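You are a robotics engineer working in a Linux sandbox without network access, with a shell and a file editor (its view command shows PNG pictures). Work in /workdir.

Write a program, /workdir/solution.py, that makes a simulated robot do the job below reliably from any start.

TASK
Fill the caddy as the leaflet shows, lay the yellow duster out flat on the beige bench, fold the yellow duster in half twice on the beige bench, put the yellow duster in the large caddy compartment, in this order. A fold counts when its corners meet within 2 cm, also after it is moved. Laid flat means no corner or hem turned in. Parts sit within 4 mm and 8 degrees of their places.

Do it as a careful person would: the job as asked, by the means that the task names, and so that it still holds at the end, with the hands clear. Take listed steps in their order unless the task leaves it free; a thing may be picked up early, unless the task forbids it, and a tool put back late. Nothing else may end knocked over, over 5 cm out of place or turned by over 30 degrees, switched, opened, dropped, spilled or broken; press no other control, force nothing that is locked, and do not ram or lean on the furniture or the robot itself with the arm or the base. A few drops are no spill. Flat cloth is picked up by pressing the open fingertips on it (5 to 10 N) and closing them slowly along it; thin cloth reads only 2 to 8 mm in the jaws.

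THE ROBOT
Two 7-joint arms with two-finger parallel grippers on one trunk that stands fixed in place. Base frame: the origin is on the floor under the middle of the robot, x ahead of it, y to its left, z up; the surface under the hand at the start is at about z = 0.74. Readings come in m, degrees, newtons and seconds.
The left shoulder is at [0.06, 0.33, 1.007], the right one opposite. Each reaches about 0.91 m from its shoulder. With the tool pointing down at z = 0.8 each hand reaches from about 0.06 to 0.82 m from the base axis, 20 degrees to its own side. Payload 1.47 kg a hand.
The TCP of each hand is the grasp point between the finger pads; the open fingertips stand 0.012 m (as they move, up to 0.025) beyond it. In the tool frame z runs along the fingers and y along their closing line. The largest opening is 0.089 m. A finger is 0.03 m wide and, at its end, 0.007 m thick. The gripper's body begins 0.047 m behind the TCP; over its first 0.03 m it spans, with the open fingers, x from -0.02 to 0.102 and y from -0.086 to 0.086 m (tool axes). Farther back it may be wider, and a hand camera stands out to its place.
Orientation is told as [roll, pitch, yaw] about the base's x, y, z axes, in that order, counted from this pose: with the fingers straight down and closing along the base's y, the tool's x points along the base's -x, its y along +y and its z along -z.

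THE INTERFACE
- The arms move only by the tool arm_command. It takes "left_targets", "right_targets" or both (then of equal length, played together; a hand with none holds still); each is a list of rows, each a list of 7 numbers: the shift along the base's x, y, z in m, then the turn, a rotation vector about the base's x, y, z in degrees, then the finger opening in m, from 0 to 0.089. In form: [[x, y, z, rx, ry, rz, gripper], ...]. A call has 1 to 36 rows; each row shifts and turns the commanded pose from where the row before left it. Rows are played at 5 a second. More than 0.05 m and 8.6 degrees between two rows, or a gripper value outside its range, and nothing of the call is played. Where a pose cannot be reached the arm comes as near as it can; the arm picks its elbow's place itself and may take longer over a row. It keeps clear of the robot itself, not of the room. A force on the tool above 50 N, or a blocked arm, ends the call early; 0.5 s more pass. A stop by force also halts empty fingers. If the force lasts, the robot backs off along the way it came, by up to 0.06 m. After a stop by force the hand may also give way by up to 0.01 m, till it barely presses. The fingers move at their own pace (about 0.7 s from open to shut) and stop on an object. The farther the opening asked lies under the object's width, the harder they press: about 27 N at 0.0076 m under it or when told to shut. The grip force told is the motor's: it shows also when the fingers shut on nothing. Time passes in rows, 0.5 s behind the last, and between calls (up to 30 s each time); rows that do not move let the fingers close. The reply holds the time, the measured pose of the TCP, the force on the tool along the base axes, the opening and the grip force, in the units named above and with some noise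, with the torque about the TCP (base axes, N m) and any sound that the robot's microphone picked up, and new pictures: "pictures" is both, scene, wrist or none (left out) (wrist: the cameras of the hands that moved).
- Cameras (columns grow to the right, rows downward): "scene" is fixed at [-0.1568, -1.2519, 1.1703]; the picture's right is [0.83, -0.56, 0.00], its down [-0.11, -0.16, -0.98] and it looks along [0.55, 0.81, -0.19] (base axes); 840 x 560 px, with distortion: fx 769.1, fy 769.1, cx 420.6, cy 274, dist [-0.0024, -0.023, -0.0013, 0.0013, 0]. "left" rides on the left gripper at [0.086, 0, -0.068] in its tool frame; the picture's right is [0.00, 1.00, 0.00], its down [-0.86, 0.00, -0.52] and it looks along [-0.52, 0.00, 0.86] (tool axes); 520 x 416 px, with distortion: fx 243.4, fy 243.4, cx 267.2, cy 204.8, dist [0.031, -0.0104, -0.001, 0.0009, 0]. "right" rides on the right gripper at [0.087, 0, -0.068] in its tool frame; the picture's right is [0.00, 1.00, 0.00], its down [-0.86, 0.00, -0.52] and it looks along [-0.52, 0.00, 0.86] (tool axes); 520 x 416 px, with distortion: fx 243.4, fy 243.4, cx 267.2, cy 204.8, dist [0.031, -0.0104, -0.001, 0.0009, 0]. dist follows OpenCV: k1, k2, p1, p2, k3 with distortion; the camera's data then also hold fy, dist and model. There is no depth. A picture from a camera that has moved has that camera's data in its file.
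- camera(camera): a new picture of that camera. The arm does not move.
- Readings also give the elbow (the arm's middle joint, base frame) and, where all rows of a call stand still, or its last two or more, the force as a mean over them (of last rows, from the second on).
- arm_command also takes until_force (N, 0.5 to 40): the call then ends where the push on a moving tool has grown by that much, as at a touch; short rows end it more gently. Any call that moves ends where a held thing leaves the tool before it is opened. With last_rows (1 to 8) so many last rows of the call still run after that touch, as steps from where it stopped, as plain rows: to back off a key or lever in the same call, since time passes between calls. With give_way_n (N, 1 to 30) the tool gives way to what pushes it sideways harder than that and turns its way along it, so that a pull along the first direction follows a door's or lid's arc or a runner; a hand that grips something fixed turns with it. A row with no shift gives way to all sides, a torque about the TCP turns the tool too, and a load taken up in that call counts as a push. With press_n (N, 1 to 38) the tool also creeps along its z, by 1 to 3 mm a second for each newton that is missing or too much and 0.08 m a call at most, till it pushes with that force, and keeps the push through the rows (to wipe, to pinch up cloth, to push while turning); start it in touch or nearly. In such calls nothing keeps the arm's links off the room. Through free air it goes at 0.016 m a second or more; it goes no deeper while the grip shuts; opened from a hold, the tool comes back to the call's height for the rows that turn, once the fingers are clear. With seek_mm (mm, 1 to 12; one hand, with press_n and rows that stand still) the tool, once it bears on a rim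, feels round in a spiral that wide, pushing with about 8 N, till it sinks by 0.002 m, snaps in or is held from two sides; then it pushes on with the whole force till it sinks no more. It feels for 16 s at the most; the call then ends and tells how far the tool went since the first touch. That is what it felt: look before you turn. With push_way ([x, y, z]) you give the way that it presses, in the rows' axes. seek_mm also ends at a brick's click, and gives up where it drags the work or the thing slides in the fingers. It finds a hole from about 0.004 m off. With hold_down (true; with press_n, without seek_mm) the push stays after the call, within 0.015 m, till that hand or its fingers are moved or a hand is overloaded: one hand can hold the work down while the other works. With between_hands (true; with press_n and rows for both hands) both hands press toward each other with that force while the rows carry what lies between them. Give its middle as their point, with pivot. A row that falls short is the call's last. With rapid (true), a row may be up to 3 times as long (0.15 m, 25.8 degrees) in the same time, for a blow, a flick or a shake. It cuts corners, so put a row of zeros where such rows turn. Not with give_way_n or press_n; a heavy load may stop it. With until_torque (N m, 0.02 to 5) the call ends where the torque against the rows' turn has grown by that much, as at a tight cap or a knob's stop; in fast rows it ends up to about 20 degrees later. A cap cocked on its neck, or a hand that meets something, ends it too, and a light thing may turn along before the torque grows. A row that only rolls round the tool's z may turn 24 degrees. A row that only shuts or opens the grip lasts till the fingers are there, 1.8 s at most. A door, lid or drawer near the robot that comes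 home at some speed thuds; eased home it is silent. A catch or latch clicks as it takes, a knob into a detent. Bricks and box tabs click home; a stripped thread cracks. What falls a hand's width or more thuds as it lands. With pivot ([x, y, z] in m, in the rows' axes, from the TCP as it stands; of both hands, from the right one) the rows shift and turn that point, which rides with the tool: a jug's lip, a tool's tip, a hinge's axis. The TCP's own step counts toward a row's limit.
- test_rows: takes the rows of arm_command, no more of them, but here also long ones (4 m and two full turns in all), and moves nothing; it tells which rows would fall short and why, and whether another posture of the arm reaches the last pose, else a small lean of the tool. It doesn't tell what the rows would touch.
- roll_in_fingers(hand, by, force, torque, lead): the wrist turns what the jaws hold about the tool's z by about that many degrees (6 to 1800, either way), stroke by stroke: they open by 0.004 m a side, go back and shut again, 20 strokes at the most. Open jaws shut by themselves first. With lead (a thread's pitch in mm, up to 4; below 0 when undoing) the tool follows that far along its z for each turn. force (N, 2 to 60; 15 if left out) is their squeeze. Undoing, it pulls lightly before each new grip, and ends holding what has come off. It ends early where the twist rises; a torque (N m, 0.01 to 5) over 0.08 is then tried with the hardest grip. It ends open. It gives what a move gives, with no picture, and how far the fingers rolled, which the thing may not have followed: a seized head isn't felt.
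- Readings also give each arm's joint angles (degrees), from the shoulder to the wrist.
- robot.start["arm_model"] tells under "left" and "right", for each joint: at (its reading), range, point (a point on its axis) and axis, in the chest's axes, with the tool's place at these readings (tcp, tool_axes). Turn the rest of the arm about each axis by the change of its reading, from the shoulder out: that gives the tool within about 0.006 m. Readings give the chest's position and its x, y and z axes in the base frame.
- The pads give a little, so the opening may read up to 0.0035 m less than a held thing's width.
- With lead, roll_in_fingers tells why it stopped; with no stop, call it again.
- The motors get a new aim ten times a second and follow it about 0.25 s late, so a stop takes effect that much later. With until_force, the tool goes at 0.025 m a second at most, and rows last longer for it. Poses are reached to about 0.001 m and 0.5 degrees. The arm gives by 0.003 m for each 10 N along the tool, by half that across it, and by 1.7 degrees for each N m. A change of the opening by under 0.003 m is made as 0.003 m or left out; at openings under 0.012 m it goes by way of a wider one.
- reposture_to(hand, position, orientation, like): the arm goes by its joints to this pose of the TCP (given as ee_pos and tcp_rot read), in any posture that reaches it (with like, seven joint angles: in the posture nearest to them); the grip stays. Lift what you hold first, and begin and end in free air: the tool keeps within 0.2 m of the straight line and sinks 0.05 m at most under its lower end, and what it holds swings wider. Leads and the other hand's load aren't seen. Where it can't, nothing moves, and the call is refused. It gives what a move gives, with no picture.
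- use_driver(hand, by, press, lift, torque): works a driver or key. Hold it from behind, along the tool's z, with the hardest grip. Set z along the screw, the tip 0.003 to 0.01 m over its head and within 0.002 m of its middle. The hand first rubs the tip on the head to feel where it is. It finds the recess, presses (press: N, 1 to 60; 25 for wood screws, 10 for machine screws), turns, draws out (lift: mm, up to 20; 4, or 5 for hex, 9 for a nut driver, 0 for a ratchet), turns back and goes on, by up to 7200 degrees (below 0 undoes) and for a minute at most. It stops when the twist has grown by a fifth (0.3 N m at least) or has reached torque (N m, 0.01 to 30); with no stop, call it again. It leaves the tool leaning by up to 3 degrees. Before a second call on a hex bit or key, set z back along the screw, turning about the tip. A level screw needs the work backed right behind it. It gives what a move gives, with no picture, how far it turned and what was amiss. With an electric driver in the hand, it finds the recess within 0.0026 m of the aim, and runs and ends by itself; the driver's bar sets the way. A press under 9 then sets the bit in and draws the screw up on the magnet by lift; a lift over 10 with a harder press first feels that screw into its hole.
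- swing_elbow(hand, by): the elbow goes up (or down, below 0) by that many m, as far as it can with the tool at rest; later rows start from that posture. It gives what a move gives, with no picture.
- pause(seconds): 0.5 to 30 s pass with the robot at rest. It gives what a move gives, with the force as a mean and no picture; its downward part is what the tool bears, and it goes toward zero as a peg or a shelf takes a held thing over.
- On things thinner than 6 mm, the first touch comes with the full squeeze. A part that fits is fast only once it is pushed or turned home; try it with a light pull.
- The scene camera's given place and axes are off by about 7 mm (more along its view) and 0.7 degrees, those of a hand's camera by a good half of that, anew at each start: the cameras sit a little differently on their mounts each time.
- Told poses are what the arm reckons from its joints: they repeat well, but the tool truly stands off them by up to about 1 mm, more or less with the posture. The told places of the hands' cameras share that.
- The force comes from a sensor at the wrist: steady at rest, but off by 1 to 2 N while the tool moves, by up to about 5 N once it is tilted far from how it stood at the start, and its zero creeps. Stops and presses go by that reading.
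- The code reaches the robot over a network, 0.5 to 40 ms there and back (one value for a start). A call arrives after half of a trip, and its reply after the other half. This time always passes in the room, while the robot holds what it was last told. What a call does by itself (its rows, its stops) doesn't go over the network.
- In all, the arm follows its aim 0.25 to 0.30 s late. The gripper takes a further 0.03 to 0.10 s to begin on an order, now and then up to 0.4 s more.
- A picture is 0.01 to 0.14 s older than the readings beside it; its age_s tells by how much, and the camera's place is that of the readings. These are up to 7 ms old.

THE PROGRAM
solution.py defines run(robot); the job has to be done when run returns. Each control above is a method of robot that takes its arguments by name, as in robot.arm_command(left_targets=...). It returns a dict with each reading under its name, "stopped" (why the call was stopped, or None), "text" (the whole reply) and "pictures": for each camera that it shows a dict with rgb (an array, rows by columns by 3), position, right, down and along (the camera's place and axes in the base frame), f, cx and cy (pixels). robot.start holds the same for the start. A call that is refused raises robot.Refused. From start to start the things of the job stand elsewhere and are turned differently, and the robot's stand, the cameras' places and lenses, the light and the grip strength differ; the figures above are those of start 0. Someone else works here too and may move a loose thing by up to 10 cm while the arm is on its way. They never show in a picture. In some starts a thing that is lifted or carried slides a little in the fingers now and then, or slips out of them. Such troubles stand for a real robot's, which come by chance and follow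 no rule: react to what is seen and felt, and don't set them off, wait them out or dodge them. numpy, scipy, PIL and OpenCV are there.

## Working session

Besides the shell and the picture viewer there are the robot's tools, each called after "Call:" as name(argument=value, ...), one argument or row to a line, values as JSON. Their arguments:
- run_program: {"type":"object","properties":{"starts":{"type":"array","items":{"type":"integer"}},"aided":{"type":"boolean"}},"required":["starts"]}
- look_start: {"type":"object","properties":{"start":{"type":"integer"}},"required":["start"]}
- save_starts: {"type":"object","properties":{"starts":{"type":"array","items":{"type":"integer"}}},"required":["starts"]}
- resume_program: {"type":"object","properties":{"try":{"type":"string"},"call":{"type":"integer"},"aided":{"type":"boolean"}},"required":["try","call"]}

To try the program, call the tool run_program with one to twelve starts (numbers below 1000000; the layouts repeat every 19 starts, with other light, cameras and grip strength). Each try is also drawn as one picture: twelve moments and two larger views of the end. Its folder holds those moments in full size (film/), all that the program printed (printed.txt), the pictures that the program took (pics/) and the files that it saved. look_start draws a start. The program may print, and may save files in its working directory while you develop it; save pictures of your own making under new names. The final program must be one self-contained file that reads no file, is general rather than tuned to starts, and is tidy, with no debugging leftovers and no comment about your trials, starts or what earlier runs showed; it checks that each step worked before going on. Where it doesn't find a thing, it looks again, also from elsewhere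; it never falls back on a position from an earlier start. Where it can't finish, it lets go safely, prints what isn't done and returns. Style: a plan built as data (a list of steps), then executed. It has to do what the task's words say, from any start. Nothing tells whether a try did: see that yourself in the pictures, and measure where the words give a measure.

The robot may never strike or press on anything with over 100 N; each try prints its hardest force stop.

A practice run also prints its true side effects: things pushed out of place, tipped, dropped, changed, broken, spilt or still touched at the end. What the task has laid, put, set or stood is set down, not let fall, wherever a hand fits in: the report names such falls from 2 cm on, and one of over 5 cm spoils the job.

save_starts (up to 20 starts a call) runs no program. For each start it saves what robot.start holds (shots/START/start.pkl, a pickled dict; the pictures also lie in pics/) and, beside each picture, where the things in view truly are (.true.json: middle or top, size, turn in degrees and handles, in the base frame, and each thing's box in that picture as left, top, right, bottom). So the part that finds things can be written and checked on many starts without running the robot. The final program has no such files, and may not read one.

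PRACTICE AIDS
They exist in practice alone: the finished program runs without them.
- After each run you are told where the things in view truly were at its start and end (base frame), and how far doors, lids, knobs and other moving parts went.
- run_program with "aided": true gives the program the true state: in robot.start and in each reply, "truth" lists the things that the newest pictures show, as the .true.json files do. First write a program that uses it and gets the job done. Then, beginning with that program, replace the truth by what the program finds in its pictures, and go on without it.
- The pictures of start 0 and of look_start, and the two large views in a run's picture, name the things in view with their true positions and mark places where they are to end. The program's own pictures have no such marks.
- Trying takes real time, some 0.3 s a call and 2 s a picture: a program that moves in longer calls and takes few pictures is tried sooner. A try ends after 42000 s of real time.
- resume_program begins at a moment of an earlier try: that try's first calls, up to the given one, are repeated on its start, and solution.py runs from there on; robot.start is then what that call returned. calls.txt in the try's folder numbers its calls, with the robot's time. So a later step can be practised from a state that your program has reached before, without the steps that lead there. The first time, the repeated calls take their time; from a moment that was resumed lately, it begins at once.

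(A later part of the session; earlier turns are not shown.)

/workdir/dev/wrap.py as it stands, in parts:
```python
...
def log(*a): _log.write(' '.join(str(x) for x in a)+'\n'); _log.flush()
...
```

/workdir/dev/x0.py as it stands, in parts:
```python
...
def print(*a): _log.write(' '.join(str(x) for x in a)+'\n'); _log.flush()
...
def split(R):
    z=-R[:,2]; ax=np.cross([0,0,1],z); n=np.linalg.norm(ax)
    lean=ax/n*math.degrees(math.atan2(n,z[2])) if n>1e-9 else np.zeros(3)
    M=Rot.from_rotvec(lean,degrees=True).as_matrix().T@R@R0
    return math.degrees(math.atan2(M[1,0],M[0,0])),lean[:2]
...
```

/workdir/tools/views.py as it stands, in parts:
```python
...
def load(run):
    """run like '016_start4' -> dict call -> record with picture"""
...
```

Call:
run_program(
  starts=[300,301,302,303,304,305,306,307,308,310],
  aided=true,
)

```text
start 300: the program ran to its end; ended at 1858 s after 909 calls; force stops 0; side effects: none; picture: runs/082_start300/film.png
truly, at the start (base frame, m): caddy middle [0.62, 0.41, 0.765], turned -90.0 degrees; long divider middle [0.444, 0.41, 0.765], turned -90.0 degrees; short divider middle [0.479, 0.476, 0.765], turned -90.0 degrees; short divider middle [0.479, 0.344, 0.765], turned -90.0 degrees; glass spray bottle middle [0.393, 0.277, 0.816], turned 11.0 degrees; cream cleaner bottle middle [0.452, 0.6, 0.811], turned 1.0 degrees; pink sponge middle [0.375, 0.454, 0.77], turned 114.0 degrees; yellow duster middle [0.498, -0.036, 0.755], its own corners [[0.552, 0.03, 0.745], [0.612, -0.047, 0.741], [0.406, -0.166, 0.741], [0.433, 0.079, 0.741]], 38% lying open; beige bench top [0.63, -0.28, 0.74], turned -90.0 degrees; large caddy compartment top [0.62, 0.464, 0.743], turned -90.0 degrees
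truly, at the end (base frame, m): caddy middle [0.62, 0.41, 0.765], turned -90.0 degrees; short divider middle [0.479, 0.476, 0.765], turned -90.0 degrees; short divider middle [0.479, 0.344, 0.765], turned -90.0 degrees; cream cleaner bottle middle [0.452, 0.6, 0.811], turned 1.0 degrees; pink sponge middle [0.375, 0.454, 0.77], turned 114.0 degrees; yellow duster middle [0.576, 0.005, 0.747], its own corners [[0.398, 0.119, 0.741], [0.615, 0.072, 0.742], [0.714, -0.134, 0.756], [0.502, -0.083, 0.741]], 63% lying open; leaflet middle [0.841, 0.431, 0.873], turned -90.0 degrees
trouble the duster does not lie flat

start 301: the program ran to its end; ended at 1867 s after 938 calls; force stops 0; side effects: none; picture: runs/082_start301/film.png
truly, at the start (base frame, m): caddy middle [0.52, 0.51, 0.765], turned -90.0 degrees; long divider middle [0.344, 0.51, 0.765], turned -90.0 degrees; short divider middle [0.379, 0.576, 0.765], turned -90.0 degrees; short divider middle [0.379, 0.444, 0.765], turned -90.0 degrees; glass spray bottle middle [0.271, 0.252, 0.816], turned 86.0 degrees; cream cleaner bottle middle [0.278, 0.668, 0.811], turned -139.0 degrees; pink sponge middle [0.374, 0.703, 0.77], turned 97.0 degrees; yellow duster middle [0.469, 0.072, 0.756], its own corners [[0.544, 0.152, 0.741], [0.591, 0.053, 0.741], [0.354, 0.055, 0.743], [0.44, 0.182, 0.741]], 38% lying open; beige bench top [0.53, -0.18, 0.74], turned -90.0 degrees; large caddy compartment top [0.52, 0.564, 0.743], turned -90.0 degrees; leaflet middle [0.734, 0.51, 0.873], turned -90.0 degrees
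truly, at the end (base frame, m): caddy middle [0.52, 0.51, 0.765], turned -90.0 degrees; long divider middle [0.344, 0.51, 0.765], turned -90.0 degrees; short divider middle [0.379, 0.576, 0.765], turned -90.0 degrees; short divider middle [0.379, 0.444, 0.765], turned -90.0 degrees; glass spray bottle middle [0.271, 0.252, 0.816], turned 86.0 degrees; cream cleaner bottle middle [0.278, 0.668, 0.811], turned -139.0 degrees; pink sponge middle [0.374, 0.703, 0.77], turned 97.0 degrees; yellow duster middle [0.501, -0.005, 0.742], its own corners [[0.657, 0.143, 0.741], [0.353, 0.145, 0.741], [0.36, -0.151, 0.741], [0.638, -0.157, 0.76]], 100% lying open; beige bench top [0.53, -0.18, 0.74], turned -90.0 degrees; large caddy compartment top [0.52, 0.564, 0.743], turned -90.0 degrees
trouble the duster's corners do not meet
trouble the duster's corners do not meet
trouble the duster does not lie flat

start 302: the program ran to its end; ended at 1485 s after 758 calls; force stops 0; side effects: none; picture: runs/082_start302/film.png
truly, at the start (base frame, m): caddy middle [0.513, 0.381, 0.765], turned -91.0 degrees; long divider middle [0.344, 0.36, 0.765], turned -90.0 degrees; short divider middle [0.379, 0.426, 0.765], turned -90.0 degrees; short divider middle [0.379, 0.294, 0.765], turned -90.0 degrees; glass spray bottle middle [0.29, 0.2, 0.816], turned 93.0 degrees; cream cleaner bottle middle [0.281, 0.456, 0.811], turned 11.0 degrees; pink sponge middle [0.293, 0.306, 0.77], turned -90.0 degrees; yellow duster middle [0.421, -0.046, 0.754], its own corners [[0.487, 0.004, 0.741], [0.531, -0.066, 0.748], [0.316, -0.07, 0.741], [0.348, 0.083, 0.741]], 41% lying open; beige bench top [0.53, -0.33, 0.74], turned -90.0 degrees; large caddy compartment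 top [0.514, 0.435, 0.743], turned -91.0 degrees; leaflet middle [0.736, 0.365, 0.873], turned -90.0 degrees
truly, at the end (base frame, m): caddy middle [0.513, 0.381, 0.765], turned -91.0 degrees; long divider middle [0.344, 0.36, 0.765], turned -90.0 degrees; short divider middle [0.379, 0.426, 0.765], turned -90.0 degrees; short divider middle [0.379, 0.294, 0.765], turned -90.0 degrees; glass spray bottle middle [0.29, 0.2, 0.816], turned 93.0 degrees; cream cleaner bottle middle [0.281, 0.456, 0.811], turned 11.0 degrees; pink sponge middle [0.293, 0.306, 0.77], turned -90.0 degrees; yellow duster middle [0.505, -0.158, 0.753], its own corners [[0.462, -0.128, 0.741], [0.592, -0.19, 0.741], [0.653, -0.177, 0.741], [0.449, -0.223, 0.741]], 31% lying open; beige bench top [0.53, -0.33, 0.74], turned -90.0 degrees; large caddy compartment top [0.514, 0.435, 0.743], turned -91.0 degrees
CRASH AttributeError("'NoneType' object has no attribute 'place'")

start 303: the program ran to its end; ended at 1750 s after 957 calls; force stops 0; side effects: none; picture: runs/082_start303/film.png
truly, at the start (base frame, m): caddy middle [0.66, 0.4, 0.765], turned -88.0 degrees; long divider middle [0.494, 0.36, 0.765], turned -90.0 degrees; short divider middle [0.529, 0.426, 0.765], turned -90.0 degrees; short divider middle [0.529, 0.294, 0.765], turned -90.0 degrees; glass spray bottle middle [0.42, 0.34, 0.816], turned -147.0 degrees; cream cleaner bottle middle [0.502, 0.582, 0.811], turned 12.0 degrees; pink sponge middle [0.426, 0.461, 0.77], turned 109.0 degrees; yellow duster middle [0.647, -0.095, 0.753], its own corners [[0.719, -0.029, 0.741], [0.767, -0.117, 0.741], [0.55, -0.074, 0.741], [0.622, 0.025, 0.743]], 37% lying open; beige bench top [0.68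, -0.33, 0.74], turned -90.0 degrees; large caddy compartment top [0.658, 0.453, 0.743], turned -88.0 degrees
truly, at the end (base frame, m): caddy middle [0.66, 0.4, 0.765], turned -88.0 degrees; long divider middle [0.494, 0.36, 0.765], turned -90.0 degrees; short divider middle [0.529, 0.426, 0.765], turned -90.0 degrees; short divider middle [0.529, 0.294, 0.765], turned -90.0 degrees; glass spray bottle middle [0.42, 0.34, 0.816], turned -147.0 degrees; cream cleaner bottle middle [0.502, 0.582, 0.811], turned 12.0 degrees; pink sponge middle [0.426, 0.461, 0.77], turned 109.0 degrees; yellow duster middle [0.559, -0.058, 0.742], its own corners [[0.489, 0.096, 0.741], [0.49, 0.093, 0.743], [0.487, -0.207, 0.748], [0.487, -0.207, 0.746]], 51% lying open; beige bench top [0.68, -0.33, 0.74], turned -90.0 degrees; large caddy compartment top [0.658, 0.453, 0.743], turned -88.0 degrees
trouble the duster's corners do not meet

start 304: the program ran to its end; ended at 1890 s after 909 calls; force stops 0; side effects: none; picture: runs/082_start304/film.png
truly, at the start (base frame, m): caddy middle [0.663, 0.256, 0.765], turned -90.0 degrees; long divider middle [0.494, 0.26, 0.765], turned -90.0 degrees; short divider middle [0.529, 0.326, 0.765], turned -90.0 degrees; short divider middle [0.529, 0.194, 0.765], turned -90.0 degrees; glass spray bottle middle [0.418, 0.305, 0.816], turned 104.0 degrees; cream cleaner bottle middle [0.545, 0.462, 0.811], turned -123.0 degrees; pink sponge middle [0.414, 0.115, 0.77], turned 27.0 degrees; yellow duster middle [0.604, -0.171, 0.756], its own corners [[0.657, -0.09, 0.742], [0.719, -0.166, 0.741], [0.494, -0.203, 0.741], [0.604, -0.07, 0.745]], 33% lying open; beige bench top [0.68, -0.43, 0.74], turned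 -90.0 degrees; large caddy compartment top [0.663, 0.31, 0.743], turned -90.0 degrees
truly, at the end (base frame, m): caddy middle [0.663, 0.256, 0.765], turned -90.0 degrees; long divider middle [0.494, 0.26, 0.765], turned -90.0 degrees; short divider middle [0.529, 0.326, 0.765], turned -90.0 degrees; short divider middle [0.529, 0.194, 0.765], turned -90.0 degrees; glass spray bottle middle [0.418, 0.305, 0.816], turned 104.0 degrees; cream cleaner bottle middle [0.545, 0.462, 0.811], turned -123.0 degrees; pink sponge middle [0.414, 0.115, 0.77], turned 27.0 degrees; yellow duster middle [0.647, -0.104, 0.742], its own corners [[0.747, -0.296, 0.741], [0.461, -0.199, 0.741], [0.554, 0.087, 0.744], [0.719, -0.044, 0.742]], 93% lying open; beige bench top [0.68, -0.43, 0.74], turned -90.0 degrees; large caddy compartment top [0.663, 0.31, 0.743], turned -90.0 degrees; leaflet middle [0.885, 0.236, 0.873], turned -89.0 degrees
trouble the duster's corners do not meet
trouble the duster does not lie flat

start 305: the program ran to its end; ended at 1584 s after 851 calls; force stops 0; side effects: none; picture: runs/082_start305/film.png
truly, at the start (base frame, m): caddy middle [0.52, 0.41, 0.765], turned -90.0 degrees; long divider middle [0.344, 0.41, 0.765], turned -90.0 degrees; short divider middle [0.379, 0.476, 0.765], turned -90.0 degrees; short divider middle [0.379, 0.344, 0.765], turned -90.0 degrees; glass spray bottle middle [0.267, 0.348, 0.816], turned -33.0 degrees; cream cleaner bottle middle [0.356, 0.6, 0.811], turned -24.0 degrees; pink sponge middle [0.293, 0.475, 0.77], turned -78.0 degrees; yellow duster middle [0.482, -0.068, 0.754], its own corners [[0.515, 0.018, 0.741], [0.594, -0.031, 0.745], [0.425, -0.221, 0.741], [0.361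, 0.003, 0.741]], 40% lying open; beige bench top [0.53, -0.28, 0.74], turned -90.0 degrees; large caddy compartment top [0.52, 0.464, 0.743], turned -90.0 degrees
truly, at the end (base frame, m): caddy middle [0.52, 0.41, 0.765], turned -90.0 degrees; long divider middle [0.344, 0.41, 0.765], turned -90.0 degrees; short divider middle [0.379, 0.476, 0.765], turned -90.0 degrees; short divider middle [0.379, 0.344, 0.765], turned -90.0 degrees; glass spray bottle middle [0.267, 0.348, 0.816], turned -33.0 degrees; cream cleaner bottle middle [0.356, 0.6, 0.811], turned -24.0 degrees; pink sponge middle [0.293, 0.475, 0.77], turned -78.0 degrees; yellow duster middle [0.491, 0.016, 0.744], its own corners [[0.415, -0.056, 0.743], [0.417, -0.05, 0.744], [0.424, -0.052, 0.748], [0.414, -0.056, 0.741]], 27% lying open; beige bench top [0.53, -0.28, 0.74], turned -90.0 degrees; large caddy compartment top [0.52, 0.464, 0.743], turned -90.0 degrees
trouble the duster's corners do not meet

start 306: the program ran to its end; ended at 1511 s after 801 calls; force stops 0; side effects: none; picture: runs/082_start306/film.png
truly, at the start (base frame, m): caddy middle [0.67, 0.46, 0.765], turned -90.0 degrees; long divider middle [0.494, 0.46, 0.765], turned -90.0 degrees; short divider middle [0.529, 0.526, 0.765], turned -90.0 degrees; short divider middle [0.529, 0.394, 0.765], turned -90.0 degrees; glass spray bottle middle [0.426, 0.304, 0.816], turned 151.0 degrees; cream cleaner bottle middle [0.435, 0.617, 0.811], turned 155.0 degrees; pink sponge middle [0.424, 0.471, 0.77], turned -117.0 degrees; yellow duster middle [0.633, 0.038, 0.753], its own corners [[0.687, 0.105, 0.741], [0.752, 0.04, 0.741], [0.507, 0.006, 0.741], [0.592, 0.151, 0.741]], 39% lying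 open; beige bench top [0.68, -0.23, 0.74], turned -90.0 degrees; large caddy compartment top [0.67, 0.514, 0.743], turned -90.0 degrees
truly, at the end (base frame, m): caddy middle [0.67, 0.46, 0.765], turned -90.0 degrees; long divider middle [0.494, 0.46, 0.765], turned -90.0 degrees; short divider middle [0.529, 0.526, 0.765], turned -90.0 degrees; short divider middle [0.529, 0.394, 0.765], turned -90.0 degrees; glass spray bottle middle [0.426, 0.304, 0.816], turned 151.0 degrees; cream cleaner bottle middle [0.435, 0.617, 0.811], turned 155.0 degrees; pink sponge middle [0.424, 0.471, 0.77], turned -117.0 degrees; yellow duster middle [0.643, -0.037, 0.744], its own corners [[0.574, 0.031, 0.746], [0.574, 0.039, 0.743], [0.566, 0.033, 0.741], [0.567, 0.025, 0.741]], 27% lying open; beige bench top [0.68, -0.23, 0.74], turned -90.0 degrees; large caddy compartment top [0.67, 0.514, 0.743], turned -90.0 degrees

start 307: the program ran to its end; ended at 1304 s after 649 calls; force stops 0; side effects: none; picture: runs/082_start307/film.png
truly, at the start (base frame, m): caddy middle [0.561, 0.49, 0.765], turned -89.0 degrees; long divider middle [0.394, 0.46, 0.765], turned -90.0 degrees; short divider middle [0.429, 0.526, 0.765], turned -90.0 degrees; short divider middle [0.429, 0.394, 0.765], turned -90.0 degrees; glass spray bottle middle [0.333, 0.311, 0.816], turned -95.0 degrees; cream cleaner bottle middle [0.339, 0.668, 0.811], turned 144.0 degrees; pink sponge middle [0.331, 0.466, 0.77], turned -115.0 degrees; yellow duster middle [0.487, 0.067, 0.755], its own corners [[0.545, 0.135, 0.741], [0.602, 0.048, 0.741], [0.378, 0.067, 0.741], [0.434, 0.191, 0.741]], 37% lying open; beige bench top [0.58, -0.23, 0.74], turned -90.0 degrees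; large caddy compartment top [0.56, 0.544, 0.743], turned -89.0 degrees
truly, at the end (base frame, m): caddy middle [0.561, 0.49, 0.765], turned -89.0 degrees; long divider middle [0.394, 0.46, 0.765], turned -90.0 degrees; short divider middle [0.429, 0.526, 0.765], turned -90.0 degrees; short divider middle [0.429, 0.394, 0.765], turned -90.0 degrees; glass spray bottle middle [0.333, 0.311, 0.816], turned -95.0 degrees; pink sponge middle [0.331, 0.466, 0.77], turned -115.0 degrees; yellow duster middle [0.51, -0.002, 0.741], its own corners [[0.669, 0.138, 0.741], [0.59, -0.084, 0.75], [0.354, -0.15, 0.741], [0.364, 0.154, 0.741]], 97% lying open; beige bench top [0.58, -0.23, 0.74], turned -90.0 degrees; large caddy compartment top [0.56, 0.544, 0.743], turned -89.0 degrees; leaflet middle [0.789, 0.489, 0.873], turned -88.0 degrees
trouble the duster does not lie flat

start 308: the program ran to its end; ended at 1351 s after 726 calls; force stops 0; side effects: none; picture: runs/082_start308/film.png
truly, at the start (base frame, m): caddy middle [0.615, 0.353, 0.765], turned -89.0 degrees; long divider middle [0.444, 0.36, 0.765], turned -90.0 degrees; short divider middle [0.479, 0.426, 0.765], turned -90.0 degrees; short divider middle [0.479, 0.294, 0.765], turned -90.0 degrees; glass spray bottle middle [0.37, 0.515, 0.816], turned 87.0 degrees; cream cleaner bottle middle [0.391, 0.382, 0.811], turned -74.0 degrees; pink sponge middle [0.375, 0.137, 0.77], turned 70.0 degrees; yellow duster middle [0.549, -0.036, 0.756], its own corners [[0.595, 0.041, 0.746], [0.668, -0.039, 0.741], [0.437, -0.073, 0.742], [0.49, 0.057, 0.741]], 34% lying open; beige bench top [0.63, -0.33, 0.74], turned -90.0 degrees; large caddy compartment top [0.614, 0.407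, 0.743], turned -89.0 degrees
truly, at the end (base frame, m): caddy middle [0.615, 0.353, 0.765], turned -89.0 degrees; long divider middle [0.444, 0.36, 0.765], turned -90.0 degrees; short divider middle [0.479, 0.426, 0.765], turned -90.0 degrees; short divider middle [0.479, 0.294, 0.765], turned -90.0 degrees; glass spray bottle middle [0.37, 0.515, 0.816], turned 87.0 degrees; cream cleaner bottle middle [0.391, 0.382, 0.811], turned -74.0 degrees; pink sponge middle [0.375, 0.137, 0.77], turned 70.0 degrees; yellow duster middle [0.588, -0.048, 0.744], its own corners [[0.511, -0.114, 0.741], [0.525, -0.122, 0.75], [0.52, -0.122, 0.746], [0.511, -0.117, 0.743]], 27% lying open; beige bench top [0.63, -0.33, 0.74], turned -90.0 degrees; large caddy compartment top [0.614, 0.407, 0.743], turned -89.0 degrees

start 310: the program ran to its end; ended at 1698 s after 1005 calls; force stops 69, the hardest at 140 N; side effects: none; picture: runs/082_start310/film.png
truly, at the start (base frame, m): caddy middle [0.516, 0.277, 0.765], turned -91.0 degrees; long divider middle [0.344, 0.31, 0.765], turned -90.0 degrees; short divider middle [0.379, 0.376, 0.765], turned -90.0 degrees; short divider middle [0.379, 0.244, 0.765], turned -90.0 degrees; glass spray bottle middle [0.266, 0.065, 0.816], turned 151.0 degrees; cream cleaner bottle middle [0.266, 0.286, 0.811], turned 172.0 degrees; pink sponge middle [0.302, 0.515, 0.77], turned 37.0 degrees; yellow duster middle [0.484, -0.109, 0.755], its own corners [[0.541, -0.049, 0.743], [0.599, -0.139, 0.741], [0.389, -0.112, 0.741], [0.429, 0.029, 0.741]], 41% lying open; beige bench top [0.53, -0.38, 0.74], turned -90.0 degrees; large caddy compartment top [0.516, 0.331, 0.743], turned -91.0 degrees; leaflet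 middle [0.734, 0.31, 0.873], turned -90.0 degrees
truly, at the end (base frame, m): caddy middle [0.516, 0.277, 0.765], turned -91.0 degrees; long divider middle [0.344, 0.31, 0.765], turned -90.0 degrees; short divider middle [0.379, 0.376, 0.765], turned -90.0 degrees; short divider middle [0.379, 0.244, 0.765], turned -90.0 degrees; glass spray bottle middle [0.266, 0.065, 0.816], turned 151.0 degrees; cream cleaner bottle middle [0.266, 0.286, 0.811], turned 172.0 degrees; pink sponge middle [0.302, 0.515, 0.77], turned 37.0 degrees; yellow duster middle [0.644, -0.201, 0.747], its own corners [[0.794, -0.18, 0.741], [0.614, -0.246, 0.741], [0.549, -0.086, 0.741], [0.543, -0.094, 0.743]], 43% lying open; beige bench top [0.53, -0.38, 0.74], turned -90.0 degrees; large caddy compartment top [0.516, 0.331, 0.743], turned -91.0 degrees
trouble the duster does not lie flat
trouble the duster does not lie flat
trouble the duster does not lie flat
```

```bash
cd /workdir && for f in runs/082_*/log.txt; do echo "== $f"; grep -E "^(TRIAL|FOLDED|PRINT|Trace)" $f | sed 's/^TRIAL //; s/\. / /g' | cut -c1-130; done
```

```text
== runs/082_start300/log.txt
FOLDED 17
FOLDED 7
left 0.016 gaps 7 23 33 27 18 w 0.0044 0.0044 tilt 10 stray 4.6 [151 153 155 151.] ruf 67 curl 161 top 0.76
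PRINT trouble the duster does not lie flat
== runs/082_start301/log.txt
FOLDED 13
far -0.016 gaps 13 22 58 54 16 w 0.0043 0.0043 tilt 10 stray 2.9 [150 153 152 150.] ruf 0 curl 488 top 0.759
crease 0.016 gaps 16 17 172 182 187 w 0.0133 0.0133 tilt 10 stray 16.5 [154 129 166 112.] ruf 2827 curl 267 top 0.791
PRINT trouble the duster's corners do not meet
PRINT trouble the duster's corners do not meet
PRINT trouble the duster does not lie flat
== runs/082_start302/log.txt
FOLDED 5
far -0.016 gaps 5 17 52 48 10 w 0.0044 0.0044 tilt 10 stray 3.4 [152 153 151 154.] ruf 0 curl 201 top 0.756
crease 0.016 gaps 10 9 34 15 15 w 0.0063 0.0061 tilt 10 stray 5.4 [147 148 161 154.] ruf 0 curl 844 top 0.76
left 0.03 gaps 15 17 16 17 20 w 0.0044 0.0044 tilt 10 stray 6.7 [151 149 161 164.] ruf 0 curl 413 top 0.756
FOLDED 18
Traceback (most recent call last):
PRINT CRASH AttributeError("'NoneType' object has no attribute 'place'")
== runs/082_start303/log.txt
FOLDED 5
crease 0.016 gaps 5 6 35 9 9 w 0.0065 0.0065 tilt 10 stray 3.7 [150 153 153 150.] ruf 15 curl 372 top 0.757
left 0.03 gaps 9 17 16 20 10 w 0.0048 0.0043 tilt 10 stray 5.0 [151 152 159 154.] ruf 0 curl 171 top 0.762
far -0.03 gaps 10 14 16 16 8 w 0.0048 0.0043 tilt 10 stray 5.8 [152 154 151 156.] ruf 0 curl 49 top 0.755
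crease 0.016 gaps 8 9 24 10 10 w 0.0065 0.006 tilt 10 stray 3.1 [148 154 152 151.] ruf 1 curl 260 top 0.756
left 0.016 gaps 10 24 23 24 11 w 0.0043 0.0043 tilt 10 stray 4.0 [151 151 158 157.] ruf 0 curl 200 top 0.759
far -0.016 gaps 11 18 23 29 8 w 0.0048 0.0043 tilt 10 stray 4.0 [155 154 150 156.] ruf 0 curl 24 top 0.755
crease 0.016 gaps 8 9 13 15 15 w 0.0048 0.0043 tilt 10 stray 5.3 [149 151 155 152.] ruf 0 curl 314 top 0.761
left 0.03 gaps 15 21 19 19 16 w 0.0048 0.0043 tilt 10 stray 5.3 [152 151 148 136.] ruf 0 curl 171 top 0.772
far -0.03 gaps 16 31 213 86 105 w 0.0041 0.0036 tilt 10 stray 4.9 [150 154 149 149.] ruf 0 curl 226 top 0.761
PRINT trouble the duster's corners do not meet
== runs/082_start304/log.txt
FOLDED 6
far -0.03 gaps 6 10 18 11 12 w 0.0044 0.0044 tilt 10 stray 3.8 [152 154 152 154.] ruf 0 curl 201 top 0.759
crease 0.016 gaps 12 12 56 55 55 w 0.0088 0.0088 tilt 10 stray 13.9 [146 150 158 159.] ruf 0 curl 686 top 0.771
PRINT trouble the duster's corners do not meet
PRINT trouble the duster does not lie flat
== runs/082_start305/log.txt
FOLDED 12
left 0.03 gaps 12 12 11 13 12 w 0.0045 0.0045 tilt 10 stray 6.1 [150 152 157 149.] ruf 0 curl 324 top 0.759
far -0.03 gaps 12 13 15 14 16 w 0.0047 0.0045 tilt 10 stray 6.7 [151 152 151 156.] ruf 0 curl 407 top 0.759
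crease 0.016 gaps 16 19 167 170 173 w 0.0145 0.014 tilt 10 stray 17.7 [144 119 166 129.] ruf 2285 curl 520 top 0.8
PRINT trouble the duster's corners do not meet
FOLDED 19
FOLDED 12
left 0.016 gaps 12 22 31 29 12 w 0.0045 0.0045 tilt 10 stray 7.8 [151 152 158 149.] ruf 0 curl 251 top 0.758
far -0.016 gaps 12 23 58 43 13 w 0.0047 0.0045 tilt 10 stray 7.6 [151 153 151 157.] ruf 0 curl 389 top 0.758
== runs/082_start306/log.txt
FOLDED 11
far -0.03 gaps 11 21 27 34 15 w 0.0048 0.0044 tilt 10 stray 2.9 [152 155 152 152.] ruf 3 curl 402 top 0.758
crease 0.016 gaps 15 14 51 40 40 w 0.0124 0.0112 tilt 10 stray 9.1 [147 153 167 149.] ruf 0 curl 449 top 0.767
FOLDED 7
left 0.016 gaps 7 24 36 35 10 w 0.0044 0.0044 tilt 10 stray 5.2 [153 153 159 157.] ruf 0 curl 131 top 0.762
far -0.016 gaps 10 27 32 35 12 w 0.0044 0.0044 tilt 10 stray 7.2 [152 156 151 158.] ruf 0 curl 37 top 0.756
crease 0.016 gaps 12 13 39 14 13 w 0.008 0.0077 tilt 10 stray 4.5 [148 156 157 151.] ruf 11 curl 185 top 0.757
left 0.03 gaps 13 28 24 22 16 w 0.0044 0.0044 tilt 10 stray 5.6 [152 152 161 160.] ruf 0 curl 193 top 0.759
== runs/082_start307/log.txt
FOLDED 15
far -0.016 gaps 15 22 55 34 17 w 0.0048 0.0043 tilt 10 stray 2.9 [151 155 152 151.] ruf 0 curl 337 top 0.758
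PRINT trouble the duster does not lie flat
== runs/082_start308/log.txt
FOLDED 9
crease 0.016 gaps 9 10 38 13 13 w 0.0076 0.0072 tilt 10 stray 4.6 [148 148 157 153.] ruf 0 curl 635 top 0.762
left 0.03 gaps 13 17 20 18 12 w 0.0043 0.0043 tilt 10 stray 4.2 [153 152 150 159.] ruf 0 curl 270 top 0.755
far -0.03 gaps 12 18 20 18 11 w 0.0048 0.0043 tilt 10 stray 3.6 [158 153 150 152.] ruf 0 curl 126 top 0.756
crease 0.016 gaps 11 11 33 15 15 w 0.0067 0.0048 tilt 10 stray 3.2 [148 152 155 151.] ruf 0 curl 520 top 0.758
left 0.016 gaps 15 15 18 58 19 w 0.0048 0.0043 tilt 10 stray 4.8 [152 150 161 158.] ruf 0 curl 366 top 0.756
FOLDED 16
far -0.016 gaps 16 18 63 55 18 w 0.0043 0.0043 tilt 10 stray 4.1 [151 153 152 152.] ruf 0 curl 383 top 0.759
== runs/082_start310/log.txt
FOLDED 6
far -0.03 gaps 6 9 17 12 13 w 0.0047 0.0045 tilt 10 stray 4.3 [150 153 151 154.] ruf 0 curl 251 top 0.758
crease 0.016 gaps 13 12 44 27 26 w 0.008 0.0073 tilt 10 stray 14.0 [148 163 163 154.] ruf 18 curl 555 top 0.766
PRINT trouble the duster does not lie flat
PRINT trouble the duster does not lie flat
PRINT trouble the duster does not lie flat
```

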